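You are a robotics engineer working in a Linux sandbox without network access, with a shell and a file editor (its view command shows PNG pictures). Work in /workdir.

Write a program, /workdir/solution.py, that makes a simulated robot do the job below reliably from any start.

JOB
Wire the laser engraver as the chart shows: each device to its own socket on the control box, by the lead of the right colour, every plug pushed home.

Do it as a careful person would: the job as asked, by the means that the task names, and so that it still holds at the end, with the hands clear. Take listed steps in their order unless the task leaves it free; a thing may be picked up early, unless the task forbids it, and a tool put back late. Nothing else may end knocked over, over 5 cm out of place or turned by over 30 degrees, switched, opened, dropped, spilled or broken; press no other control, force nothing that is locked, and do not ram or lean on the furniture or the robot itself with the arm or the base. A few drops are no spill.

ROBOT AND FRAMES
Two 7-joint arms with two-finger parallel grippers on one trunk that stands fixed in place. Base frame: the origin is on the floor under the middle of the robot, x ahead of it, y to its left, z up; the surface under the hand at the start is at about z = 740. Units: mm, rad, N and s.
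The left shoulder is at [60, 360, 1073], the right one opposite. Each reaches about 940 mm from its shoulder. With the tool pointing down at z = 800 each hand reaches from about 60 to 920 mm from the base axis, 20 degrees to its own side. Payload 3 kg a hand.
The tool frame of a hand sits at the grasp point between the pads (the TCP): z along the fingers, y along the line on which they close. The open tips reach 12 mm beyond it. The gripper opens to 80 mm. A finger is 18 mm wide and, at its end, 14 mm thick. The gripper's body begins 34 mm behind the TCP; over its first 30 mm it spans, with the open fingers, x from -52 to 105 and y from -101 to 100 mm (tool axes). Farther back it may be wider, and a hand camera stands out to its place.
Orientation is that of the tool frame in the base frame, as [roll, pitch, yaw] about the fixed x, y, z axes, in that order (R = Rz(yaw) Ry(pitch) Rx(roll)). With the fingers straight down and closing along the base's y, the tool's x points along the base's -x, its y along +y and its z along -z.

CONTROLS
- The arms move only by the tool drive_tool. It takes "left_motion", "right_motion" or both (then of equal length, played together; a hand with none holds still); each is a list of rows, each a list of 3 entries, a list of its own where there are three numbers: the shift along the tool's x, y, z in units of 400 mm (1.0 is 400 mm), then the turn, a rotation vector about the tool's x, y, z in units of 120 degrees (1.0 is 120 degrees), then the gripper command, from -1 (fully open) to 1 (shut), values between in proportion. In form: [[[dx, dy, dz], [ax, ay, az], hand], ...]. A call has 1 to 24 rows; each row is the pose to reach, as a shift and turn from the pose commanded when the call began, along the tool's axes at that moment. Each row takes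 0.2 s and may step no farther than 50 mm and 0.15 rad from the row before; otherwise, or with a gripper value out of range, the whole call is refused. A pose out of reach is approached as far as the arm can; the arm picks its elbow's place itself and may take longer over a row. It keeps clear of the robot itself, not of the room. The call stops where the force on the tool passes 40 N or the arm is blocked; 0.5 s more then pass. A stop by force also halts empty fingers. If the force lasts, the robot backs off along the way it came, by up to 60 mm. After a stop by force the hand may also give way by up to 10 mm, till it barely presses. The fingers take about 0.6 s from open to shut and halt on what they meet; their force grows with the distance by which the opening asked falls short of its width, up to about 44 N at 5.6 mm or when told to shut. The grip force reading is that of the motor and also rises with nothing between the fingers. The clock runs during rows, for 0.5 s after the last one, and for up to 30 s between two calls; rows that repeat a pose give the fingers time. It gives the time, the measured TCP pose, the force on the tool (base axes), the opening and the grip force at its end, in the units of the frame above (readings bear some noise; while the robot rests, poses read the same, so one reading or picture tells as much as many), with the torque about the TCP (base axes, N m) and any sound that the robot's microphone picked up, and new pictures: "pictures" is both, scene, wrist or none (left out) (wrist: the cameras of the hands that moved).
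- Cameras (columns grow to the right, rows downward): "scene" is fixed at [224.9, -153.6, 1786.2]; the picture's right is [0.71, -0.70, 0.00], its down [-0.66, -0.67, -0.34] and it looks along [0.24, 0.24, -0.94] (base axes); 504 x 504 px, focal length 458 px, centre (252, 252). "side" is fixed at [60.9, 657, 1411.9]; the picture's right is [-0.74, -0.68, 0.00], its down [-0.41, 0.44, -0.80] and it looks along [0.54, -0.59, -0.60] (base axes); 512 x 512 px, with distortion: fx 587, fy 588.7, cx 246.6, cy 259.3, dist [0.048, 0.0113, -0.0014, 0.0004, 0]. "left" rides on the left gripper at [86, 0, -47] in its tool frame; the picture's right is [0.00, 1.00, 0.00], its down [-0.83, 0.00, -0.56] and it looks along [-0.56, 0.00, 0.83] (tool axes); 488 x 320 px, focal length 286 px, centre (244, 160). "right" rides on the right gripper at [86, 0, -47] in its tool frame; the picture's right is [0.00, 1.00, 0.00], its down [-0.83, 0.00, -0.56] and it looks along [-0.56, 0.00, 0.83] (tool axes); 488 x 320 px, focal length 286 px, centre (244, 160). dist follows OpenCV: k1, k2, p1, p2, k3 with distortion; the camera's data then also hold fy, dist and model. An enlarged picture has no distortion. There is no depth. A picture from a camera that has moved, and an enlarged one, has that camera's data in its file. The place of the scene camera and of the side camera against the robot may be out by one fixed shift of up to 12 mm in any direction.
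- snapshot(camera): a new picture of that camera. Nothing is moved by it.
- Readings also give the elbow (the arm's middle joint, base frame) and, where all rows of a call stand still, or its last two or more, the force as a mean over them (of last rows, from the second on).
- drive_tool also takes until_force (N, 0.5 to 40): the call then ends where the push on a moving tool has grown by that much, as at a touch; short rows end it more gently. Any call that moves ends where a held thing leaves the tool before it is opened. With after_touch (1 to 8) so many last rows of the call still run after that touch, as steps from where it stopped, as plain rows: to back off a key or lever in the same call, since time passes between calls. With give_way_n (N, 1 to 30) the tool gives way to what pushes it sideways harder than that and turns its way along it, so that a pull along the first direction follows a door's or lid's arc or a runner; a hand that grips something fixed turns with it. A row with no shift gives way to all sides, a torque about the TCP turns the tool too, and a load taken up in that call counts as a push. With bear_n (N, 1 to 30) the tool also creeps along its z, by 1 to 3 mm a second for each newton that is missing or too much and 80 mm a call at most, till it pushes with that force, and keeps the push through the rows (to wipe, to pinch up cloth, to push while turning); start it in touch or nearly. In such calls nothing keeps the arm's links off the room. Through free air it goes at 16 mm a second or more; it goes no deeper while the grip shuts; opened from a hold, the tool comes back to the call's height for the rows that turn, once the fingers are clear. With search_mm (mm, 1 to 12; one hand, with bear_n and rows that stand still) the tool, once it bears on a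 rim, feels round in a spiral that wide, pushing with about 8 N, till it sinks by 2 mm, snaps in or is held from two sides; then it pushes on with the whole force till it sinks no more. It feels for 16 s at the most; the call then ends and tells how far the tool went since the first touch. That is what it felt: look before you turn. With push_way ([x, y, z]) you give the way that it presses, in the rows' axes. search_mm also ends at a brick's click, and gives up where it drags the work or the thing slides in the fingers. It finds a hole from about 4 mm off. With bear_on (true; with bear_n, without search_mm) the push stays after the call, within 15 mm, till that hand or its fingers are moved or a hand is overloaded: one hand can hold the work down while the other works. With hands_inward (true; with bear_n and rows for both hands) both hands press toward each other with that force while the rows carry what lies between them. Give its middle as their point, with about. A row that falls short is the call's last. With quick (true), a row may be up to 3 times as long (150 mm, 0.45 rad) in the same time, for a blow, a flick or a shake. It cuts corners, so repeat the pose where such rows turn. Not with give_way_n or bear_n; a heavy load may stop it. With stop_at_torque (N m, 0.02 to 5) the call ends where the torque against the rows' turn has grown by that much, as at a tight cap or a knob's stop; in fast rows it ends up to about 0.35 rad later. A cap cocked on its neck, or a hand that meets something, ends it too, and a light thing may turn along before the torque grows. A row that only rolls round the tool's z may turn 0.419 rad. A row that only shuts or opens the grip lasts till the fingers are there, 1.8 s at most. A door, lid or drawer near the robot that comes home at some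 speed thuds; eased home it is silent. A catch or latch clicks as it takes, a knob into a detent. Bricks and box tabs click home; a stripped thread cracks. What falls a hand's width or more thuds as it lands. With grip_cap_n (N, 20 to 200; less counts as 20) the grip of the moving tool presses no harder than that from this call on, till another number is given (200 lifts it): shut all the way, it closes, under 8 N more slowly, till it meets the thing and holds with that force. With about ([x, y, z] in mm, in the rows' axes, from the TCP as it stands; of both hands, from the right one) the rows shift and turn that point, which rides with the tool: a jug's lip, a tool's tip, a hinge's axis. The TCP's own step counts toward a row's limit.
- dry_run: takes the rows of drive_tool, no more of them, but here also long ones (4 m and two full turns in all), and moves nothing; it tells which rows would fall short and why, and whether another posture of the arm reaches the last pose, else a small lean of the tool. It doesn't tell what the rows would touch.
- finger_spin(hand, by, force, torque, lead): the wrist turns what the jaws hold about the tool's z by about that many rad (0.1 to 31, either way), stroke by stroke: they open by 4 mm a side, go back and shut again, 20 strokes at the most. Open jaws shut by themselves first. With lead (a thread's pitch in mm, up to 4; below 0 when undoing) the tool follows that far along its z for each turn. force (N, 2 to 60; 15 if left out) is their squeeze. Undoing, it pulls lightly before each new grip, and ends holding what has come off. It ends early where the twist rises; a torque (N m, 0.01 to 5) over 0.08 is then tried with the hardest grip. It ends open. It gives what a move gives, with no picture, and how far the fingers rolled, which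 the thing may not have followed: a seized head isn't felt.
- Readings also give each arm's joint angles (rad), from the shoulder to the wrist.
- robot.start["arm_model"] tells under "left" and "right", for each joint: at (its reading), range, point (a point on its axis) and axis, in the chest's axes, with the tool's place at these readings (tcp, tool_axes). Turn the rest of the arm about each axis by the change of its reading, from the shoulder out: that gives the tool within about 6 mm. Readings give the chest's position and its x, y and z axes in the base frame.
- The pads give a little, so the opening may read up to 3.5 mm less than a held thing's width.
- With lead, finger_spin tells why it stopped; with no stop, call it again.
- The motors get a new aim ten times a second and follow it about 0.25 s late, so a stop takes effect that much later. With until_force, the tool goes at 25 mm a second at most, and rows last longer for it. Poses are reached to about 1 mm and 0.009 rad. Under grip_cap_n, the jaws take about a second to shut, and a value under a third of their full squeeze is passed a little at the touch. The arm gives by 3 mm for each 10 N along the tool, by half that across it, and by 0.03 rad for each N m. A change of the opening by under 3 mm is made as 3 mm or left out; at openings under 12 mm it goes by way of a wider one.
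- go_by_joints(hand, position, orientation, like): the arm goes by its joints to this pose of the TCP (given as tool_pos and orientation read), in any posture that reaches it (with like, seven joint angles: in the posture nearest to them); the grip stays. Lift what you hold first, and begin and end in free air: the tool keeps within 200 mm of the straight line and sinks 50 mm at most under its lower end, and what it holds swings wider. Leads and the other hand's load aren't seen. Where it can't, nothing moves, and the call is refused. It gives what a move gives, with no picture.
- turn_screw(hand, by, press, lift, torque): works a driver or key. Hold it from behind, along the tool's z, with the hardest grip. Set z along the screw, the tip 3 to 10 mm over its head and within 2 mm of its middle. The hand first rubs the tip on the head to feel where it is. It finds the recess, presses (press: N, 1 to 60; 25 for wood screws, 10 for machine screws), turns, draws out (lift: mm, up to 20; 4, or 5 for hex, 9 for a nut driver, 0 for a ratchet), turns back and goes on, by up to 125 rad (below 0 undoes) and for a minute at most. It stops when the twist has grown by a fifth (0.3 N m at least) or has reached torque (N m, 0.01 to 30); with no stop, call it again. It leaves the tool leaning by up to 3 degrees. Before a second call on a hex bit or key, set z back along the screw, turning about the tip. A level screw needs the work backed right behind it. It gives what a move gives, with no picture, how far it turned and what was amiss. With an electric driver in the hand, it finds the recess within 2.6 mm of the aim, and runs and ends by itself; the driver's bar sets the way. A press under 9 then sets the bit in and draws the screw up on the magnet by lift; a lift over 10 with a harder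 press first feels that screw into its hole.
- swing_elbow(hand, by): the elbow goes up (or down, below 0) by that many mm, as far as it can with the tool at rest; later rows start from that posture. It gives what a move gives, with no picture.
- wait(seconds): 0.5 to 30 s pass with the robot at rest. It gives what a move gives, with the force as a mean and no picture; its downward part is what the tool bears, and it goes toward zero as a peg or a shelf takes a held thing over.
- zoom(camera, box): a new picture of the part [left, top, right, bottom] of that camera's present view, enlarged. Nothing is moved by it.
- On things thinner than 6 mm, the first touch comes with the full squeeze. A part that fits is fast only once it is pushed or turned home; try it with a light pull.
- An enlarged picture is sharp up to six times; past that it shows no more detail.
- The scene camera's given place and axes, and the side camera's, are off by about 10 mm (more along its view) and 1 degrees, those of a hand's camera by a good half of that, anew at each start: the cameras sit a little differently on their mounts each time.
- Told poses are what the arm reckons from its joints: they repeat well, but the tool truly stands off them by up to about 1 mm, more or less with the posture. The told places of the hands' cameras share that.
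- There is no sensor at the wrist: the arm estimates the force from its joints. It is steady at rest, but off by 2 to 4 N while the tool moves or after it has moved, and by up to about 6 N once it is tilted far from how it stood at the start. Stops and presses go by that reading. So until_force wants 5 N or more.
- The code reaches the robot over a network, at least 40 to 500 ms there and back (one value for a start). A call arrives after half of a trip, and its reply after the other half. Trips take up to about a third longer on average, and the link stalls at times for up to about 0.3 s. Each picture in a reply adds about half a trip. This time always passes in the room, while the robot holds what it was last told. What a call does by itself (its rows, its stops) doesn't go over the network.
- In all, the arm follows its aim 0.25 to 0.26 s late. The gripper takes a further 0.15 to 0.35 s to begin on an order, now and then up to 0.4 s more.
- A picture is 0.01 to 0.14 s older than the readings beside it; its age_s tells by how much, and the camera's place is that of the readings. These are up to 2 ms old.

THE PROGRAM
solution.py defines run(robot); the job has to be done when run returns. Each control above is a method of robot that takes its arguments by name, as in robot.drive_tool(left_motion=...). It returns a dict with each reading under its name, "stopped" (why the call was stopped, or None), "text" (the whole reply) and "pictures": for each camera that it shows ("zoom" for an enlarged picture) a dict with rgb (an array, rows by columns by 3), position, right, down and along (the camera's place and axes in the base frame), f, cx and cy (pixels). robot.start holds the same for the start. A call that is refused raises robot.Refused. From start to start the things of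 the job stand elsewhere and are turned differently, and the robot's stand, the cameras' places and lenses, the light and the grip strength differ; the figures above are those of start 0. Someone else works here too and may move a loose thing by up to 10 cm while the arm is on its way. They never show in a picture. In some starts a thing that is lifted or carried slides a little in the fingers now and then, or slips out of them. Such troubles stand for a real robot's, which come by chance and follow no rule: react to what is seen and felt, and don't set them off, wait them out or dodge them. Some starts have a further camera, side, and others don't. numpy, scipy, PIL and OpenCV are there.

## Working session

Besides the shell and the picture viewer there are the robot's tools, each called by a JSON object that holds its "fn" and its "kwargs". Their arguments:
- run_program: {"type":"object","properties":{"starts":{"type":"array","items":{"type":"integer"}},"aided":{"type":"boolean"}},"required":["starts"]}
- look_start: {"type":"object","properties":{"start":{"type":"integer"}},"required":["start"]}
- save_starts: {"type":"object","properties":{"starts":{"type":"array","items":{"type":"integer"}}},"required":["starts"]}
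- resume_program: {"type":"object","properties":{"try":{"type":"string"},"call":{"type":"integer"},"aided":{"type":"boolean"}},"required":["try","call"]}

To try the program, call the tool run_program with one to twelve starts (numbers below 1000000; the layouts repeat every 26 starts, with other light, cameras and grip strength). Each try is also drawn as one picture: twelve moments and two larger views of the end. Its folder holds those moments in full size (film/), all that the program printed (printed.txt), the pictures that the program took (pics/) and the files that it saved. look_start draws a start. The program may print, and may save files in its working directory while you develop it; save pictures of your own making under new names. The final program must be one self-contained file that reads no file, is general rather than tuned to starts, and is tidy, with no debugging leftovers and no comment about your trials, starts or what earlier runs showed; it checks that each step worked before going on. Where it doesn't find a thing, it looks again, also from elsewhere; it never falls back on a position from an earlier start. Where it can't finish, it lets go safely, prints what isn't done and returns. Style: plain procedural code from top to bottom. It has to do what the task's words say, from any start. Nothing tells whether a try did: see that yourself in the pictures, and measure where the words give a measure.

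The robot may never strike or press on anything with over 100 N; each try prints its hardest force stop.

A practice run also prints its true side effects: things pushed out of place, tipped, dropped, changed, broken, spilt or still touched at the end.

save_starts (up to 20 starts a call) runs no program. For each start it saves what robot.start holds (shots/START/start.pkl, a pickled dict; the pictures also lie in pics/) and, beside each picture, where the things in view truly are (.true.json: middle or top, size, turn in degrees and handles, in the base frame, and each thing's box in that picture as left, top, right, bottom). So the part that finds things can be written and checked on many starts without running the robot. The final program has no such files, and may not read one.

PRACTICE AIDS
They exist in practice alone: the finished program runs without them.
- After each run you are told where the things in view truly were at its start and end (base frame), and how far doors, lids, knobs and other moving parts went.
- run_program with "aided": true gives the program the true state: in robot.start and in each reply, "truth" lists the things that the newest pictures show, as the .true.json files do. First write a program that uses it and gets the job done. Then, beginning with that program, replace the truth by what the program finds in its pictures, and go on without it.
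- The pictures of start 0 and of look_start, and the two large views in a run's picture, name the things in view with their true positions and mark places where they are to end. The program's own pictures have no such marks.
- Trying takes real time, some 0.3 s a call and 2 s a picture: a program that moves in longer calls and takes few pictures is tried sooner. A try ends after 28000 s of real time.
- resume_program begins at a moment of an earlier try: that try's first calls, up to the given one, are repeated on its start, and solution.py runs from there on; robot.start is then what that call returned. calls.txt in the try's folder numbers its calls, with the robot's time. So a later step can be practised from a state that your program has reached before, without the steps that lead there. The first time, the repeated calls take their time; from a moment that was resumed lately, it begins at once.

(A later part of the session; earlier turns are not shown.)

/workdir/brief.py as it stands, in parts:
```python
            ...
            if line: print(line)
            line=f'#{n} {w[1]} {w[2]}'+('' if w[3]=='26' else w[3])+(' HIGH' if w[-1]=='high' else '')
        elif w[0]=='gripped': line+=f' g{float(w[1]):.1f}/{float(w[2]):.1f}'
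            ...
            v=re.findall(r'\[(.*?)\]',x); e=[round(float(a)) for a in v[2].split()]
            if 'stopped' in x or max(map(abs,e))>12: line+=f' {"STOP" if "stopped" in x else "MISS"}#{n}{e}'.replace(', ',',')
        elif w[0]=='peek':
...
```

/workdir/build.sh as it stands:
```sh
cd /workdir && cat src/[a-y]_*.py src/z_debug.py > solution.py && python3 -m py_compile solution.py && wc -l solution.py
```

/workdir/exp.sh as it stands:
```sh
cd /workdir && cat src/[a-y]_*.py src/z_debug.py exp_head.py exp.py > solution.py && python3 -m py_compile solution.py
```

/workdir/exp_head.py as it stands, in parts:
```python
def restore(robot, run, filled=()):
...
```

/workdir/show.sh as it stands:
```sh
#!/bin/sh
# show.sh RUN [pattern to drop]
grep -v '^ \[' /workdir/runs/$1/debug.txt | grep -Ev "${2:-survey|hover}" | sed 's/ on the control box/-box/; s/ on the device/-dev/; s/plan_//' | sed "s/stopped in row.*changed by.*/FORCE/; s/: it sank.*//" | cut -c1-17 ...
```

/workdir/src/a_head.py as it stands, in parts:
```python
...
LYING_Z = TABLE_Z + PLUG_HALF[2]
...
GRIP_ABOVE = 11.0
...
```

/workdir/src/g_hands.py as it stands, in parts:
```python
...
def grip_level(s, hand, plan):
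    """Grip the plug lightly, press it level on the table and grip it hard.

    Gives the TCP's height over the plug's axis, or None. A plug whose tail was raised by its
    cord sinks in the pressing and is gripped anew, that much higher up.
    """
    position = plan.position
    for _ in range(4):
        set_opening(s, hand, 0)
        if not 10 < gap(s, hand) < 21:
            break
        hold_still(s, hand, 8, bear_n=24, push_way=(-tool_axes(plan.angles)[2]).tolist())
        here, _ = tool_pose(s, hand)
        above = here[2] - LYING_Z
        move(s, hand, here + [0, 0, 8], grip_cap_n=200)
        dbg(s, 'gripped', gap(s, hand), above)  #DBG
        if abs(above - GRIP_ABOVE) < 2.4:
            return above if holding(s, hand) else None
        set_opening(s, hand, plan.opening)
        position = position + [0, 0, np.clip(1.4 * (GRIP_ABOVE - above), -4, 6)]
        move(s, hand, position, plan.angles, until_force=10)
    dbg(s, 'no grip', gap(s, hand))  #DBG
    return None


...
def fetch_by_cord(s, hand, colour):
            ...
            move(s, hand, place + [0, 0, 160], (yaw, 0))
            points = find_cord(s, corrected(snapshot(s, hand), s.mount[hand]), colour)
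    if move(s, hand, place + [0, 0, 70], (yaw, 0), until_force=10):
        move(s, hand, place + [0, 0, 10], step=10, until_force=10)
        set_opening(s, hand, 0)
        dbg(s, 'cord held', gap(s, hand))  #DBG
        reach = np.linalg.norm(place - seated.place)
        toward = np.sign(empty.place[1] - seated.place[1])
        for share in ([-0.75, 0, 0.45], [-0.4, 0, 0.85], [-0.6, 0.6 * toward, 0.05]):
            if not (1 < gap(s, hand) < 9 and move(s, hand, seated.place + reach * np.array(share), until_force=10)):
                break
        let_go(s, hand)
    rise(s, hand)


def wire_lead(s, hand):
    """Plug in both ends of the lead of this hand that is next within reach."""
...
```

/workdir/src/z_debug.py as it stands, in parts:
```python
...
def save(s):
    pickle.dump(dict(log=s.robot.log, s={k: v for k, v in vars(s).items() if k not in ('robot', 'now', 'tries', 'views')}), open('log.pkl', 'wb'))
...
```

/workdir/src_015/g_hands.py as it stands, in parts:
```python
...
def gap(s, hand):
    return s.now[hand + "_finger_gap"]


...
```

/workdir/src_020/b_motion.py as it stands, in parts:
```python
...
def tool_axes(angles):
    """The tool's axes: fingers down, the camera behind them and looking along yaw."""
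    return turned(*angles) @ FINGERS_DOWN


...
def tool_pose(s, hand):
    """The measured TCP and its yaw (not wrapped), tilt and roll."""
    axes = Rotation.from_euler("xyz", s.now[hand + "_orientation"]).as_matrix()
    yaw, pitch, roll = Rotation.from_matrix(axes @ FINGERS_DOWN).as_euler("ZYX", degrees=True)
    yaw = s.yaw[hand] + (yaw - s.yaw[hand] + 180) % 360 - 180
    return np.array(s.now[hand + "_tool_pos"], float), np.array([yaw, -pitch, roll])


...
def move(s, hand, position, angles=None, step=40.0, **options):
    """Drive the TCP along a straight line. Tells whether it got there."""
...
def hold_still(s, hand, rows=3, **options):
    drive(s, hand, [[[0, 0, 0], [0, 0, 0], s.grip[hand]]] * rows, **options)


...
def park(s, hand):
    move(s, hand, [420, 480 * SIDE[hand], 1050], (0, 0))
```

```bash
cd /workdir && head -42 runs/022_start11/joints.txt | tail -34 | sed 's/q\[.*\] F/F/' | cut -c1-150; grep -n "force on the tool\|passed" runs/022_start11/joints.txt | sed 's/q\[.*\] F/F/' | cut -c1-150
```

```text
12 r [613, 144, 758] [5, 8, 0] F[0, 0, -1] g28.1  
13 r [613, 144, 758] [5, 8, 0] F[0, 0, -1] g14.1  
14 r [613, 146, 753] [5, 8, 0] F[0, 0, 0] g14.1  stopped in row 4 (right hand): the force on the tool passed its limit 
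15 r [613, 146, 761] [5, 8, 0] F[1, -1, -1] g14.1  
16 r [613, 146, 761] [5, 8, 0] F[1, -1, -1] g28.1  
17 r [613, 145, 764] [5, 8, 0] F[0, -1, -2] g28.1  
18 r [613, 144, 764] [5, 8, 0] F[-1, 0, -1] g13.3  
19 r [613, 146, 753] [5, 8, 0] F[0, 0, 0] g13.3  stopped in row 7 (right hand): the force on the tool passed its limit 
20 r [613, 147, 761] [5, 8, 0] F[0, -1, 0] g13.3  
21 r [613, 147, 761] [5, 8, 0] F[-1, -1, -1] g28.1  
22 r [613, 144, 771] [5, 8, 0] F[-1, 0, -2] g28.1  
23 r [613, 144, 771] [5, 8, 0] F[-1, 0, -2] g13.3  
24 r [613, 147, 761] [5, 9, 0] F[-7, -4, 23] g13.3  
25 r [613, 147, 760] [5, 9, 0] F[-2, 1, 9] g12.9  
26 r [613, 146, 760] [5, 9, 0] F[0, 0, 1] g28.1  
27 r [613, 142, 762] [5, 8, 0] F[0, 0, 1] g28.1  
28 r [613, 142, 762] [5, 8, 0] F[-1, 0, 1] g13.3  
29 r [613, 144, 753] [5, 8, 0] F[-7, -7, 24] g13.7  
30 r [613, 144, 753] [5, 8, 0] F[-2, -2, 10] g13.3  
31 r [613, 144, 753] [5, 8, 0] F[1, -1, 0] g28.1  
32 r [613, 142, 766] [5, 8, 0] F[0, 0, -1] g28.1  
33 r [613, 142, 766] [5, 8, 0] F[0, 0, -1] g38.5  
34 r [607, 141, 816] [5, 8, 0] F[1, 0, -2] g38.5  
35 r [613, 143, 930] [5, 0, 0] F[0, 0, -2] g38.5  
36 r [627, 101, 954] [0, -22, -1] F[0, 0, -1] g24.4  
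38 r [496, 100, 954] [0, -22, 0] F[0, -1, 0] g24.4  
40 r [610, 146, 898] [0, 0, 0] F[0, 0, 0] g28.1  
42 r [596, 142, 819] [5, 8, 0] F[1, -2, 0] g28.1  
43 r [596, 142, 756] [5, 8, 0] F[0, -1, 1] g28.1  
44 r [612, 144, 758] [5, 8, 0] F[-2, -1, 0] g28.1  
45 r [612, 143, 759] [5, 8, 0] F[-1, -1, 0] g13.3  
46 r [612, 145, 753] [5, 8, 0] F[0, -1, 0] g13.3  stopped in row 5 (right hand): the force on the tool passed its limit 
47 r [612, 145, 761] [5, 8, 0] F[0, -1, 0] g13.3  
48 r [612, 145, 761] [5, 8, 0] F[0, -1, 0] g28.1  
11:14 r [613, 146, 753] [5, 8, 0] F[0, 0, 0] g14.1  stopped in row 4 (right hand): the force on the tool passed its limit 
16:19 r [613, 146, 753] [5, 8, 0] F[0, 0, 0] g13.3  stopped in row 7 (right hand): the force on the tool passed its limit 
40:46 r [612, 145, 753] [5, 8, 0] F[0, -1, 0] g13.3  stopped in row 5 (right hand): the force on the tool passed its limit 
67:77 r [583, 169, 753] [15, 8, 0] F[-1, -1, 0] g13.3  stopped in row 4 (right hand): the force on the tool passed its limit 
118:135 r [581, 194, 753] [25, 8, 0] F[0, -2, 0] g13.3  stopped in row 5 (right hand): the force on the tool passed its limit 
145:166 r [571, 220, 753] [30, 9, 0] F[-1, -1, 0] g13.3  stopped in row 4 (right hand): the force on the tool passed its limit 
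155:176 r [570, 218, 753] [30, 8, 0] F[0, -1, 0] g13.3  stopped in row 5 (right hand): the force on the tool passed its limit 
174:198 r [566, 217, 753] [30, 8, 0] F[-2, -3, 1] g13.3  stopped in row 4 (right hand): the force on the tool passed its limit 
```

```bash
cd /workdir && python3 - <<'E'
def sub(f,a,b):
    t=open('src/'+f).read(); assert t.count(a)==1,(f,a,t.count(a)); open('src/'+f,'w').write(t.replace(a,b))
sub('g_hands.py','''        hold_still(s, hand, 8, bear_n=24, push_way=(-tool_axes(plan.angles)[2]).tolist())
        here, _ = tool_pose(s, hand)
        above = here[2] - LYING_Z
        move(s, hand, here + [0, 0, 8], grip_cap_n=200)
''','''        move(s, hand, position - [0, 0, 34], step=1.5, until_force=25)
        here, _ = tool_pose(s, hand)
        above = here[2] - LYING_Z
        move(s, hand, here + [0, 0, 3], grip_cap_n=200)
''')
sub('g_hands.py','''        position = position + [0, 0, np.clip(1.4 * (GRIP_ABOVE - above), -4, 6)]
''','''        position = position + [0, 0, (GRIP_ABOVE - above) * (1.5 if above < GRIP_ABOVE else 1)]
''')
E
sh exp.sh
```

```text
(no output)
```

{"fn": "resume_program", "kwargs": {"try": "020_start11", "call": 441, "aided": true}}

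```text
start 11: the program ran to its end; ended at 1094 s after 55 calls; force stops 0; side effects: none; picture: runs/023_start11/film.png
truly, at the start (base frame, mm): blue lead middle [608.0, 405.0, 744.0]; blue plug middle [671.0, 327.0, 747.0], turned 59.0 degrees; blue plug middle [634.0, 314.0, 748.0], turned -61.0 degrees; green lead middle [442.0, 374.0, 743.0]; green plug middle [453.0, 246.0, 747.0], turned -131.0 degrees; green plug middle [411.0, 250.0, 747.0], turned -131.0 degrees; red lead middle [575.0, 307.0, 743.0]; red plug middle [626.0, 158.0, 747.0], turned -12.0 degrees; red plug middle [587.0, 145.0, 747.0], turned -55.0 degrees; yellow lead middle [459.0, -177.0, 743.0]; yellow plug middle [474.0, -10.0, 747.0], turned 102.0 degrees; yellow plug middle [395.0, -6.0, 748.0], turned -73.0 degrees; white lead middle [454.0, -42.0, 744.0]; white plug middle [529.0, 58.0, 747.0], turned -73.0 degrees; white plug middle [480.0, 98.0, 747.0], turned -39.0 degrees; orange lead middle [576.0, -99.0, 743.0]
truly, at the end (base frame, mm): blue lead middle [608.0, 304.0, 760.0]; blue plug middle [701.0, 345.0, 780.0], turned 158.0 degrees; blue plug middle [700.0, 260.0, 780.0], turned 61.0 degrees; green lead middle [590.0, 340.0, 761.0]; green plug middle [701.0, 450.0, 780.0], turned 46.0 degrees; green plug middle [700.0, 220.0, 781.0], turned -16.0 degrees; red lead middle [604.0, 366.0, 762.0]; red plug middle [700.0, 181.0, 780.0], turned -174.0 degrees; red plug middle [700.0, 555.0, 781.0], turned -52.0 degrees; yellow lead middle [597.0, -79.0, 781.0]; yellow plug middle [700.0, -285.0, 830.0], turned 176.0 degrees; yellow plug middle [701.0, 140.0, 780.0], turned -90.0 degrees; white lead middle [611.0, -47.0, 781.0]; white plug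 middle [700.0, -155.0, 830.0], turned -40.0 degrees; white plug middle [701.0, 99.0, 780.0], turned -63.0 degrees; orange lead middle [608.0, 12.0, 760.0]
```

```bash
cd /workdir && R=$(ls runs | tail -1); ./show.sh $R 'MISS' | cut -c1-170;  head -42 runs/$R/joints.txt | tail -34 | sed 's/q\[.*\] F/F/' | cut -c1-150
```

```text
[973 #7] survey right 2 yellow(92,-14,0d,0.73) yellow(213,-66,160d,0.67)
[973 #7] choice yellow(92,-14,0d,0.73) grip 26
[974 #9] hover yellow(91,-15,5d,0.64)
[988 #15] gripped 13.30 6.10
[998 #20] gripped 12.90 8.60
[998 #21]    peek grip [-95.1 430.9 -80.8] in hand [ 7.1  0.2 -8.5] tilt 90
[1029 #27]    peek before [-35.1  -0.1   0.2] in hand [ 6.8 -0.3 -8.2] tilt 90
[1034 #28] insert X-dev snap [20.6 -0.5  1.1] 7.60 12.90 )
[1048 #35] survey right 2 yellow(224,-53,0d,0.82)
[1048 #35] choice yellow(224,-53,0d,0.82) grip 26
[1049 #37] hover yellow(222,-53,0d,0.72)
[1062 #43] gripped 12.90 9.80
[1062 #44]    peek grip [-222.2  -32.5  -30.3] in hand [ 9.   0.6 -9.9] tilt 90
[1077 #50]    peek before [-32.2  -0.5  -0.3] in hand [ 9.6  0.2 -9.7] tilt 90
[1081 #51] insert X-box snap [19.3  0.3  0.7] 6.90 12.90 )
12 r [614, 144, 759] [5, 8, 0] F[0, 0, -1] g28.1  
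13 r [614, 144, 759] [5, 8, 0] F[0, 0, -1] g13.3  
14 r [613, 146, 753] [5, 8, 0] F[-1, 0, 1] g13.7  stopped in row 15 (right hand): the force on the tool changed by as mu
15 r [614, 144, 756] [5, 8, 0] F[-1, 0, -2] g13.3  
16 r [614, 144, 756] [5, 8, 0] F[-1, 0, -2] g28.1  
17 r [613, 145, 765] [5, 8, 0] F[0, 0, -3] g28.1  
18 r [613, 145, 765] [5, 8, 0] F[0, -1, -3] g13.3  
19 r [613, 146, 756] [5, 8, 0] F[-1, 0, 0] g13.3  stopped in row 16 (right hand): the force on the tool changed by as mu
20 r [613, 145, 758] [5, 8, 0] F[-1, 0, -1] g12.9  
22 r [613, 145, 788] [5, 8, 0] F[0, -1, -1] g12.9  
23 r [594, 58, 975] [3, 0, 0] F[1, 0, -1] g12.9  
24 r [644, -286, 975] [0, 0, 0] F[0, 2, -1] g12.9  
25 r [673, -285, 858] [0, 8, 0] F[0, 0, 1] g12.9  
26 r [673, -285, 838] [0, 8, 0] F[1, -1, 1] g12.9  
28 r [694, -285, 839] [0, 6, 0] F[-4, -1, 1] g12.9 snap stopped in row 3 (right hand): it sank and bears again, or is held fro
29 r [694, -285, 839] [0, 6, 0] F[-2, -1, 0] g24.1  
30 r [689, -286, 888] [0, 6, 0] F[0, 0, -1] g24.1  
31 r [634, -285, 930] [0, 0, 0] F[0, -1, -2] g24.1  
32 r [626, 101, 956] [0, -22, 0] F[0, -1, 0] g24.1  
34 r [497, 100, 954] [0, -22, 0] F[0, -1, -1] g24.1  
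36 r [481, 108, 898] [0, 0, 0] F[0, -2, 0] g28.1  
38 r [508, 108, 818] [0, 16, 0] F[-1, -1, 0] g28.1  
39 r [508, 108, 757] [0, 16, 0] F[0, 0, 1] g28.1  
40 r [483, 108, 758] [0, 16, 0] F[0, -1, -1] g28.1  
41 r [482, 107, 758] [0, 16, 0] F[0, -1, 0] g13.3  
42 r [483, 108, 757] [0, 16, 0] F[0, -1, 0] g13.3  stopped in row 9 (right hand): the force on the tool changed by as muc
43 r [483, 107, 760] [0, 16, 0] F[0, 0, -2] g12.9  
45 r [483, 108, 790] [0, 16, 0] F[0, 0, 0] g12.9  
46 r [482, 108, 840] [0, 0, 0] F[0, -1, -2] g12.9  
47 r [594, 140, 839] [0, 0, 0] F[-1, -1, -1] g12.9  
48 r [672, 142, 810] [0, 16, 0] F[0, 0, -1] g12.9  
49 r [672, 140, 790] [0, 16, 0] F[-1, 0, 2] g12.9  
51 r [692, 140, 790] [0, 14, -1] F[-2, -1, 0] g12.9 snap stopped in row 3 (right hand): it sank and bears again, or is held fro
52 r [692, 140, 790] [0, 14, -1] F[-2, -1, 0] g24.1  
```

```bash
cd /workdir && cat > exp.py <<'E'
def run(robot):
    s = restore(robot, '020_start6', 'AIR-dev AIR-box FAN-dev FAN-box POWER-dev POWER-box Y-dev Y-box LASER-dev LASER-box X-box'.split()); hand = 'right'
    wire_lead(s, hand)
    wire_lead(s, hand)
    park(s, hand); save(s)
E
sh exp.sh
```

```text
(no output)
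```

{"fn": "resume_program", "kwargs": {"try": "020_start6", "call": 423, "aided": true}}

```text
start 6: the program ran to its end; ended at 1067 s after 58 calls; force stops 0; side effects: none; picture: runs/024_start6/film.png
truly, at the start (base frame, mm): blue lead middle [632.0, 199.0, 743.0]; blue plug middle [622.0, 100.0, 747.0], turned 80.0 degrees; blue plug middle [584.0, 116.0, 747.0], turned -152.0 degrees; green lead middle [369.0, 253.0, 745.0]; green plug middle [407.0, 133.0, 747.0], turned -79.0 degrees; green plug middle [365.0, 124.0, 747.0], turned -81.0 degrees; red lead middle [376.0, 224.0, 742.0]; red plug middle [493.0, 115.0, 747.0], turned -145.0 degrees; red plug middle [460.0, 89.0, 747.0], turned 158.0 degrees; yellow lead middle [483.0, -284.0, 742.0]; yellow plug middle [420.0, -123.0, 747.0], turned -128.0 degrees; yellow plug middle [383.0, -143.0, 747.0], turned 56.0 degrees; white lead middle [429.0, -142.0, 747.0]; white plug middle [489.0, -26.0, 747.0], turned -109.0 degrees; white plug middle [450.0, -12.0, 747.0], turned 36.0 degrees; orange lead middle [549.0, -205.0, 743.0]
truly, at the end (base frame, mm): blue lead middle [558.0, 199.0, 761.0]; blue plug middle [651.0, 245.0, 780.0], turned 126.0 degrees; blue plug middle [651.0, 160.0, 780.0], turned 30.0 degrees; green lead middle [540.0, 236.0, 761.0]; green plug middle [651.0, 350.0, 780.0], turned 95.0 degrees; green plug middle [651.0, 120.0, 780.0], turned 0.0 degrees; red lead middle [528.0, 267.0, 756.0]; red plug middle [651.0, 455.0, 780.0], turned 74.0 degrees; red plug middle [651.0, 80.0, 780.0], turned -8.0 degrees; yellow lead middle [537.0, -177.0, 792.0]; yellow plug middle [650.0, 40.0, 780.0], turned -90.0 degrees; yellow plug middle [651.0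, -385.0, 830.0], turned 90.0 degrees; white lead middle [541.0, -133.0, 774.0]; white plug middle [651.0, -255.0, 830.0], turned -52.0 degrees; white plug middle [651.0, 0.0, 780.0], turned -119.0 degrees; orange lead middle [558.0, -87.0, 762.0]
```

```bash
cd /workdir && R=$(ls runs | tail -1); ./show.sh $R 'MISS.*None' | cut -c1-170;  head -42 runs/$R/joints.txt | tail -34 | sed 's/q\[.*\] F/F/' | cut -c1-150
```

```text
[953 #18] survey right 9
[953 #18] cord hover 304.30 -96.06 19.53 261
[956 #20] cord descend 298.36 -96.35 16.68 209
[967 #23] cord held 2.90
[983 #25] MISS right [ 541.2   40.2 1044. ] [16.4 -0.1  0. ] [-1.1 -0.2 -5.6] [-0.1 -0.5  0. ] FORCE
[987 #27] UNTWIST False [0.913, 0.257, -0.234, 1.819, 0.061, 1.066, 0.372]
[992 #32] survey right 2 yellow(284,-1,-180d,0.67)
[992 #32] choice yellow(284,-1,-180d,0.67) grip 26
[1000 #35] hover yellow(283,-2,175d,0.70)
[1011 #40] MISS right [392.2  56.8 724. ] [174.8   8.1  -0.3] [-0.5  0.3 30.4] [0. 0. 0.] FORCE
[1012 #41] gripped 13.30 7.40
[1020 #45] MISS right [392.2  56.8 729.4] [175.2   8.    0.1] [ 0.7  1.  29.8] [ 0.1 -0.1 -0.2] FORCE
[1021 #46] gripped 13.00 12.20
[1021 #47]    peek grip [-289.9  443.9  -80.2] in hand [ 17.7  -0.2 -11.8] tilt 90
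[1051 #53]    peek before [-24.9  -0.1   0.8] in hand [ 17.6  -0.2 -10.9] tilt 90
[1058 #54] insert X-dev snap [11.5 -0.1  0.1] 8.10 13.00 )
17 r [617, -71, 955] [0, -22, 0] F[0, 1, -1] g24.1  
19 r [361, -35, 904] [20, 0, 0] F[0, 0, 0] g36.0  
21 r [366, -36, 812] [16, 0, 0] F[0, 0, 0] g36.0  
22 r [368, -36, 753] [16, 0, 0] F[0, 0, 1] g36.0  
23 r [368, -36, 753] [16, 0, 0] F[0, 0, 1] g2.9  
24 r [432, 40, 920] [16, 0, 0] F[1, 0, -1] g2.9  
25 r [540, 40, 1038] [16, -1, 0] F[3, 0, -7] g2.9  stopped in row 5 (right hand): the force on the tool changed by as muc
26 r [540, 40, 1036] [16, -1, 0] F[1, 0, 0] g23.8  
27 r [539, 41, 1041] [16, 1, 0] F[0, 0, -1] g23.8  
29 r [577, 0, 953] [0, -22, 0] F[0, 0, 0] g23.8  
31 r [448, 0, 955] [0, -22, 0] F[1, 0, 1] g23.8  
33 r [395, 54, 902] [166, -1, 0] F[1, 0, 0] g28.1  
34 r [392, 59, 898] [180, 0, 0] F[0, -1, 0] g28.1  
36 r [367, 59, 818] [175, 8, 0] F[0, 0, 0] g28.1  
37 r [366, 59, 759] [175, 8, 0] F[0, 0, -1] g28.1  
38 r [392, 57, 758] [175, 8, 0] F[0, -1, 0] g28.1  
39 r [392, 57, 758] [175, 8, 0] F[0, -1, 0] g13.3  
40 r [392, 57, 754] [175, 8, 0] F[0, 0, -1] g13.7  stopped in row 10 (right hand): the force on the tool changed by as mu
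41 r [391, 57, 757] [175, 8, 0] F[1, 0, -1] g13.3  
42 r [391, 57, 757] [175, 8, 0] F[1, 0, -1] g28.1  
43 r [392, 57, 764] [175, 8, 0] F[0, -1, -1] g28.1  
44 r [392, 57, 764] [175, 8, 0] F[0, -1, 0] g13.3  
45 r [393, 58, 759] [175, 8, 0] F[0, 1, 0] g13.3  stopped in row 11 (right hand): the force on the tool changed by as mu
46 r [393, 57, 762] [175, 8, 0] F[0, 1, 0] g13.0  
48 r [392, 57, 793] [175, 8, 0] F[0, 0, -1] g13.0  
49 r [393, 57, 841] [175, 0, 0] F[1, -1, -1] g13.0  
50 r [546, -384, 867] [0, 0, 0] F[1, 1, -1] g13.0  
51 r [623, -385, 862] [0, 8, 0] F[-1, 0, 0] g13.0  
52 r [622, -385, 842] [0, 8, 0] F[1, 0, 0] g13.0  
54 r [634, -385, 842] [0, 5, 0] F[0, -1, 0] g13.0 snap stopped in row 3 (right hand): it sank and bears again, or is held fro
55 r [634, -385, 842] [0, 5, 0] F[0, 0, 0] g24.1  
56 r [630, -385, 892] [0, 5, 0] F[2, -1, 0] g24.1  
57 r [585, -385, 930] [0, 0, 0] F[0, 0, 0] g24.1  
58 r [420, -481, 1050] [0, 0, 0] F[1, 0, 0] g24.1  
```

```bash
cd /workdir && python3 - <<'E'
def sub(f,a,b):
    t=open('src/'+f).read(); assert t.count(a)==1,(f,a,t.count(a)); open('src/'+f,'w').write(t.replace(a,b))
sub('g_hands.py','''        for share in ([-0.75, 0, 0.45], [-0.4, 0, 0.85], [-0.6, 0.6 * toward, 0.05]):
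            if not (1 < gap(s, hand) < 9 and move(s, hand, seated.place + reach * np.array(share), until_force=10)):
                break
''','''        for share in ([-0.75, 0, 0.45], [-0.4, 0, 0.83], [-0.35, 0.75 * toward, 0.2]):
            if 1 < gap(s, hand) < 9:
                move(s, hand, seated.place + reach * np.array(share), until_force=8)
''')
t=open('brief.py').read()
t=t.replace("if 'stopped' in x or max(map(abs,e))>12:","if 25<e[2]<36 and 'stopped' in x: pass\n            elif 'stopped' in x or max(map(abs,e))>12:")
t=t.replace("+(' HIGH' if w[-1]=='high' else '')","")
open('brief.py','w').write(t)
E
sh build.sh
```

```text
902 solution.py
```

{"fn": "run_program", "kwargs": {"starts": [3,6,12,13,14,15,16,17], "aided": true}}

```text
start 3: the program ran to its end; ended at 1293 s after 627 calls; force stops 4, the hardest at 40 N; side effects: none; picture: runs/025_start3/film.png
truly, at the start (base frame, mm): blue lead middle [722.0, 185.0, 743.0]; blue plug middle [697.0, 90.0, 747.0], turned -129.0 degrees; blue plug middle [659.0, 110.0, 747.0], turned -122.0 degrees; green lead middle [538.0, 289.0, 743.0]; green plug middle [509.0, 164.0, 747.0], turned -2.0 degrees; green plug middle [470.0, 180.0, 747.0], turned 78.0 degrees; red lead middle [530.0, 207.0, 745.0]; red plug middle [587.0, 61.0, 747.0], turned -103.0 degrees; red plug middle [546.0, 51.0, 747.0], turned -115.0 degrees; yellow lead middle [477.0, -104.0, 742.0]; yellow plug middle [499.0, 68.0, 747.0], turned -128.0 degrees; yellow plug middle [457.0, 68.0, 747.0], turned -121.0 degrees; white lead middle [640.0, -214.0, 742.0]; white plug middle [658.0, -82.0, 747.0], turned -122.0 degrees; white plug middle [616.0, -83.0, 747.0], turned -96.0 degrees; orange lead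 middle [748.0, -166.0, 743.0]
truly, at the end (base frame, mm): blue lead middle [658.0, 206.0, 762.0]; blue plug middle [750.0, 245.0, 780.0], turned -13.0 degrees; blue plug middle [750.0, 160.0, 781.0], turned -11.0 degrees; green lead middle [640.0, 236.0, 761.0]; green plug middle [750.0, 350.0, 780.0], turned -9.0 degrees; green plug middle [751.0, 120.0, 781.0], turned -25.0 degrees; red lead middle [627.0, 265.0, 754.0]; red plug middle [751.0, 455.0, 780.0], turned -15.0 degrees; red plug middle [751.0, 80.0, 780.0], turned -31.0 degrees; yellow lead middle [626.0, -178.0, 775.0]; yellow plug middle [750.0, -385.0, 830.0], turned 167.0 degrees; yellow plug middle [751.0, 40.0, 780.0], turned -90.0 degrees; white lead middle [673.0, -115.0, 797.0]; white plug middle [751.0, -255.0, 830.0], turned 89.0 degrees; white plug middle [750.0, 0.0, 781.0], turned -178.0 degrees; orange lead middle [659.0, -99.0, 770.0]
All twelve plugs are home.

start 6: the program ran to its end; ended at 4115 s after 2047 calls; force stops 38, the hardest at 120 N; side effects: none; picture: runs/025_start6/film.png
truly, at the start (base frame, mm): blue lead middle [632.0, 199.0, 743.0]; blue plug middle [622.0, 100.0, 747.0], turned 80.0 degrees; blue plug middle [584.0, 116.0, 747.0], turned -152.0 degrees; green lead middle [369.0, 253.0, 745.0]; green plug middle [407.0, 133.0, 747.0], turned -79.0 degrees; green plug middle [365.0, 124.0, 747.0], turned -81.0 degrees; red lead middle [376.0, 224.0, 742.0]; red plug middle [493.0, 115.0, 747.0], turned -145.0 degrees; red plug middle [460.0, 89.0, 747.0], turned 158.0 degrees; yellow lead middle [483.0, -284.0, 742.0]; yellow plug middle [420.0, -123.0, 747.0], turned -128.0 degrees; yellow plug middle [383.0, -143.0,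 747.0], turned 56.0 degrees; white lead middle [429.0, -142.0, 747.0]; white plug middle [489.0, -26.0, 747.0], turned -109.0 degrees; white plug middle [450.0, -12.0, 747.0], turned 36.0 degrees; orange lead middle [549.0, -205.0, 743.0]
truly, at the end (base frame, mm): blue lead middle [507.0, 107.0, 773.0]; blue plug middle [468.0, 24.0, 752.0], turned 145.0 degrees; blue plug middle [540.0, 22.0, 747.0], turned -174.0 degrees; green lead middle [370.0, 253.0, 743.0]; green plug middle [432.0, 138.0, 747.0], turned 146.0 degrees; green plug middle [370.0, 125.0, 747.0], turned -93.0 degrees; red lead middle [501.0, 327.0, 749.0]; red plug middle [515.0, 113.0, 747.0], turned 134.0 degrees; red plug middle [651.0, 455.0, 780.0], turned 32.0 degrees; yellow lead middle [527.0, -177.0, 783.0]; yellow plug middle [650.0, -385.0, 830.0], turned -91.0 degrees; yellow plug middle [651.0, 40.0, 780.0], turned 92.0 degrees; white lead middle [541.0, -134.0, 775.0]; white plug middle [651.0, -255.0, 830.0], turned -8.0 degrees; white plug middle [650.0, 0.0, 781.0], turned -160.0 degrees; orange lead middle [567.0, -83.0, 761.0]
Not done: no plug in AIR on the control box, AIR on the device, FAN on the control box, FAN on the device, POWER on the control box

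start 12: the program ran to its end; ended at 1491 s after 632 calls; force stops 2, the hardest at 40 N; side effects: none; picture: runs/025_start12/film.png
truly, at the start (base frame, mm): blue lead middle [601.0, 265.0, 743.0]; blue plug middle [639.0, 174.0, 747.0], turned -79.0 degrees; blue plug middle [597.0, 167.0, 747.0], turned -100.0 degrees; green lead middle [463.0, 323.0, 743.0]; green plug middle [465.0, 196.0, 747.0], turned -164.0 degrees; green plug middle [424.0, 200.0, 747.0], turned 158.0 degrees; red lead middle [521.0, 340.0, 743.0]; red plug middle [554.0, 182.0, 747.0], turned 5.0 degrees; red plug middle [512.0, 182.0, 747.0], turned -18.0 degrees; yellow lead middle [344.0, -9.0, 666.0]; yellow plug middle [441.0, 76.0, 748.0], turned -137.0 degrees; yellow plug middle [416.0, 104.0, 748.0], turned -126.0 degrees; white lead middle [493.0, -99.0, 742.0]; white plug middle [541.0, 25.0, 747.0], turned -135.0 degrees; white plug middle [500.0, 34.0, 747.0], turned -110.0 degrees; orange lead middle [682.0, -45.0, 743.0]
truly, at the end (base frame, mm): blue lead middle [626.0, 331.0, 764.0]; blue plug middle [701.0, 260.0, 780.0], turned -91.0 degrees; blue plug middle [701.0, 345.0, 780.0], turned 157.0 degrees; green lead middle [594.0, 343.0, 776.0]; green plug middle [700.0, 450.0, 781.0], turned 21.0 degrees; green plug middle [701.0, 220.0, 780.0], turned 4.0 degrees; red lead middle [608.0, 347.0, 759.0]; red plug middle [701.0, 554.0, 780.0], turned 90.0 degrees; red plug middle [701.0, 180.0, 780.0], turned 179.0 degrees; yellow lead middle [577.0, -75.0, 770.0]; yellow plug middle [701.0, -285.0, 830.0], turned -80.0 degrees; yellow plug middle [701.0, 140.0, 781.0], turned -145.0 degrees; white lead middle [592.0, -33.0, 774.0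]; white plug middle [700.0, -155.0, 830.0], turned -95.0 degrees; white plug middle [701.0, 100.0, 780.0], turned -51.0 degrees; orange lead middle [608.0, 13.0, 761.0]
All twelve plugs are home.

start 13: the program ran to its end; ended at 2319 s after 1244 calls; force stops 6, the hardest at 40 N; side effects: none; picture: runs/025_start13/film.png
truly, at the start (base frame, mm): blue lead middle [731.0, 233.0, 743.0]; blue plug middle [717.0, 134.0, 747.0], turned 78.0 degrees; blue plug middle [679.0, 152.0, 747.0], turned -149.0 degrees; green lead middle [433.0, 138.0, 741.0]; green plug middle [511.0, 37.0, 747.0], turned -157.0 degrees; green plug middle [474.0, 17.0, 747.0], turned -122.0 degrees; red lead middle [608.0, 164.0, 742.0]; red plug middle [599.0, 1.0, 747.0], turned 84.0 degrees; red plug middle [561.0, 19.0, 747.0], turned -105.0 degrees; yellow lead middle [543.0, -355.0, 742.0]; yellow plug middle [520.0, -184.0, 747.0], turned -114.0 degrees; yellow plug middle [480.0, -194.0, 747.0], turned -107.0 degrees; white lead middle [636.0, -318.0, 743.0]; white plug middle [656.0, -186.0, 747.0], turned -90.0 degrees; white plug middle [615.0, -186.0, 747.0], turned -163.0 degrees; orange lead middle [659.0, -196.0, 754.0]
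truly, at the end (base frame, mm): blue lead middle [658.0, 149.0, 762.0]; blue plug middle [750.0, 195.0, 780.0], turned -28.0 degrees; blue plug middle [751.0, 110.0, 781.0], turned 5.0 degrees; green lead middle [639.0, 187.0, 763.0]; green plug middle [751.0, 300.0, 780.0], turned -2.0 degrees; green plug middle [750.0, 70.0, 781.0], turned 10.0 degrees; red lead middle [634.0, 218.0, 768.0]; red plug middle [751.0, 405.0, 780.0], turned 94.0 degrees; red plug middle [750.0, 30.0, 780.0], turned 178.0 degrees; yellow lead middle [627.0, -227.0, 784.0]; yellow plug middle [750.0, -435.0, 830.0], turned -180.0 degrees; yellow plug middle [750.0, -10.0, 781.0], turned 18.0 degrees; white lead middle [664.0, -186.0, 788.0]; white plug middle [750.0, -50.0, 781.0], turned -161.0 degrees; white plug middle [750.0, -305.0, 829.0], turned 31.0 degrees; orange lead middle [668.0, -125.0, 764.0]
All twelve plugs are home.

start 14: the program ran to its end; ended at 1165 s after 462 calls; force stops 0; side effects: none; picture: runs/025_start14/film.png
truly, at the start (base frame, mm): blue lead middle [658.0, 308.0, 743.0]; blue plug middle [632.0, 213.0, 747.0], turned -130.0 degrees; blue plug middle [595.0, 233.0, 747.0], turned -122.0 degrees; green lead middle [432.0, 284.0, 743.0]; green plug middle [471.0, 162.0, 747.0], turned -118.0 degrees; green plug middle [430.0, 156.0, 747.0], turned -118.0 degrees; red lead middle [545.0, 255.0, 742.0]; red plug middle [592.0, 100.0, 747.0], turned 108.0 degrees; red plug middle [550.0, 97.0, 747.0], turned 136.0 degrees; yellow lead middle [347.0, -65.0, 675.0]; yellow plug middle [451.0, 19.0, 748.0], turned -139.0 degrees; yellow plug middle [429.0, 50.0, 748.0], turned -127.0 degrees; white lead middle [467.0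, -182.0, 742.0]; white plug middle [555.0, -82.0, 747.0], turned -66.0 degrees; white plug middle [519.0, -60.0, 747.0], turned -136.0 degrees; orange lead middle [583.0, -102.0, 743.0]
truly, at the end (base frame, mm): blue lead middle [608.0, 254.0, 762.0]; blue plug middle [701.0, 295.0, 780.0], turned -1.0 degrees; blue plug middle [700.0, 210.0, 781.0], turned -27.0 degrees; green lead middle [590.0, 288.0, 768.0]; green plug middle [701.0, 400.0, 780.0], turned -54.0 degrees; green plug middle [700.0, 170.0, 781.0], turned -90.0 degrees; red lead middle [582.0, 321.0, 768.0]; red plug middle [700.0, 504.0, 780.0], turned 8.0 degrees; red plug middle [700.0, 130.0, 780.0], turned 162.0 degrees; yellow lead middle [577.0, -125.0, 770.0]; yellow plug middle [701.0, -335.0, 830.0], turned 30.0 degrees; yellow plug middle [701.0, 90.0, 780.0], turned -135.0 degrees; white lead middle [592.0, -83.0, 774.0]; white plug middle [701.0, -205.0, 830.0], turned -58.0 degrees; white plug middle [700.0, 50.0, 781.0], turned -156.0 degrees; orange lead middle [609.0, -45.0, 762.0]
All twelve plugs are home.

start 15: the program ran to its end; ended at 3739 s after 1754 calls; force stops 11, the hardest at 40 N; side effects: none; picture: runs/025_start15/film.png
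truly, at the start (base frame, mm): blue lead middle [643.0, 94.0, 743.0]; blue plug middle [651.0, -3.0, 747.0], turned -110.0 degrees; blue plug middle [609.0, 2.0, 747.0], turned -102.0 degrees; green lead middle [487.0, 147.0, 743.0]; green plug middle [459.0, 22.0, 747.0], turned -165.0 degrees; green plug middle [420.0, 38.0, 747.0], turned 172.0 degrees; red lead middle [485.0, 100.0, 746.0]; red plug middle [507.0, -54.0, 747.0], turned -98.0 degrees; red plug middle [465.0, -52.0, 747.0], turned -82.0 degrees; yellow lead middle [540.0, -374.0, 742.0]; yellow plug middle [568.0, -204.0, 747.0], turned -162.0 degrees; yellow plug middle [526.0, -202.0, 747.0], turned -163.0 degrees; white lead middle [531.0, -260.0, 743.0]; white plug middle [542.0, -127.0, 747.0], turned 180.0 degrees; white plug middle [500.0, -132.0, 747.0], turned -168.0 degrees; orange lead middle [641.0, -300.0, 743.0]
truly, at the end (base frame, mm): blue lead middle [608.0, 103.0, 759.0]; blue plug middle [701.0, 145.0, 780.0], turned 150.0 degrees; blue plug middle [701.0, 60.0, 779.0], turned -170.0 degrees; green lead middle [590.0, 140.0, 758.0]; green plug middle [700.0, 250.0, 779.0], turned 158.0 degrees; green plug middle [701.0, 20.0, 780.0], turned -157.0 degrees; red lead middle [576.0, 161.0, 757.0]; red plug middle [700.0, 355.0, 780.0], turned 126.0 degrees; red plug middle [701.0, -20.0, 780.0], turned -26.0 degrees; yellow lead middle [604.0, -276.0, 772.0]; yellow plug middle [700.0, -60.0, 781.0], turned -171.0 degrees; yellow plug middle [700.0, -485.0, 830.0], turned 37.0 degrees; white lead middle [527.0, -296.0, 743.0]; white plug middle [526.0, -161.0, 747.0], turned -87.0 degrees; white plug middle [498.0, -172.0, 747.0], turned -60.0 degrees; orange lead middle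 [461.0, -19.0, 744.0]
Not done: no plug in Y on the control box, Y on the device, LASER on the control box, LASER on the device

start 16: the program ran to its end; ended at 1013 s after 449 calls; force stops 1, the hardest at 44 N; side effects: none; picture: runs/025_start16/film.png
truly, at the start (base frame, mm): blue lead middle [640.0, 277.0, 743.0]; blue plug middle [657.0, 181.0, 747.0], turned -104.0 degrees; blue plug middle [615.0, 182.0, 747.0], turned -96.0 degrees; green lead middle [373.0, 219.0, 738.0]; green plug middle [459.0, 125.0, 747.0], turned -140.0 degrees; green plug middle [423.0, 102.0, 747.0], turned -81.0 degrees; red lead middle [537.0, 214.0, 742.0]; red plug middle [609.0, 71.0, 747.0], turned -84.0 degrees; red plug middle [569.0, 57.0, 747.0], turned -122.0 degrees; yellow lead middle [422.0, -243.0, 742.0]; yellow plug middle [451.0, -72.0, 747.0], turned -131.0 degrees; yellow plug middle [409.0, -70.0, 747.0], turned -124.0 degrees; white lead middle [552.0, -87.0, 742.0]; white plug middle [498.0, 35.0, 747.0], turned 141.0 degrees; white plug middle [463.0, 12.0, 747.0], turned -100.0 degrees; orange lead middle [639.0, -188.0, 743.0]
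truly, at the end (base frame, mm): blue lead middle [608.0, 204.0, 761.0]; blue plug middle [701.0, 245.0, 780.0], turned -127.0 degrees; blue plug middle [701.0, 160.0, 780.0], turned -32.0 degrees; green lead middle [590.0, 236.0, 760.0]; green plug middle [701.0, 350.0, 780.0], turned -59.0 degrees; green plug middle [701.0, 120.0, 780.0], turned -86.0 degrees; red lead middle [579.0, 266.0, 756.0]; red plug middle [701.0, 455.0, 780.0], turned -113.0 degrees; red plug middle [700.0, 79.0, 781.0], turned -35.0 degrees; yellow lead middle [577.0, -175.0, 770.0]; yellow plug middle [700.0, -385.0, 830.0], turned 123.0 degrees; yellow plug middle [701.0, 40.0, 781.0], turned -145.0 degrees; white lead middle [595.0, -138.0, 785.0]; white plug middle [700.0, -255.0, 829.0], turned 2.0 degrees; white plug middle [700.0, 0.0, 781.0], turned 12.0 degrees; orange lead middle [608.0, -86.0, 763.0]
All twelve plugs are home.

start 17: the program ran to its end; ended at 1511 s after 759 calls; force stops 8, the hardest at 40 N; side effects: none; picture: runs/025_start17/film.png
truly, at the start (base frame, mm): blue lead middle [729.0, 286.0, 744.0]; blue plug middle [710.0, 190.0, 747.0], turned 29.0 degrees; blue plug middle [695.0, 199.0, 747.0], turned 173.0 degrees; green lead middle [495.0, 374.0, 743.0]; green plug middle [531.0, 252.0, 747.0], turned -119.0 degrees; green plug middle [489.0, 247.0, 747.0], turned -119.0 degrees; red lead middle [658.0, 266.0, 743.0]; red plug middle [591.0, 125.0, 747.0], turned 153.0 degrees; red plug middle [554.0, 141.0, 747.0], turned 70.0 degrees; yellow lead middle [515.0, -88.0, 742.0]; yellow plug middle [507.0, 85.0, 747.0], turned -139.0 degrees; yellow plug middle [466.0, 78.0, 747.0], turned -130.0 degrees; white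 lead middle [623.0, -139.0, 743.0]; white plug middle [591.0, -10.0, 748.0], turned -64.0 degrees; white plug middle [551.0, -27.0, 747.0], turned -30.0 degrees; orange lead middle [640.0, -18.0, 743.0]
truly, at the end (base frame, mm): blue lead middle [658.0, 254.0, 761.0]; blue plug middle [751.0, 295.0, 780.0], turned 147.0 degrees; blue plug middle [751.0, 210.0, 780.0], turned 106.0 degrees; green lead middle [640.0, 286.0, 760.0]; green plug middle [750.0, 400.0, 780.0], turned 60.0 degrees; green plug middle [750.0, 170.0, 781.0], turned 0.0 degrees; red lead middle [671.0, 317.0, 759.0]; red plug middle [750.0, 505.0, 781.0], turned 26.0 degrees; red plug middle [751.0, 130.0, 780.0], turned -174.0 degrees; yellow lead middle [627.0, -127.0, 783.0]; yellow plug middle [751.0, -335.0, 830.0], turned 94.0 degrees; yellow plug middle [750.0, 90.0, 781.0], turned 11.0 degrees; white lead middle [642.0, -82.0, 774.0]; white plug middle [750.0, -205.0, 830.0], turned -180.0 degrees; white plug middle [751.0, 50.0, 780.0], turned -37.0 degrees; orange lead middle [658.0, -38.0, 761.0]
All twelve plugs are home.
```

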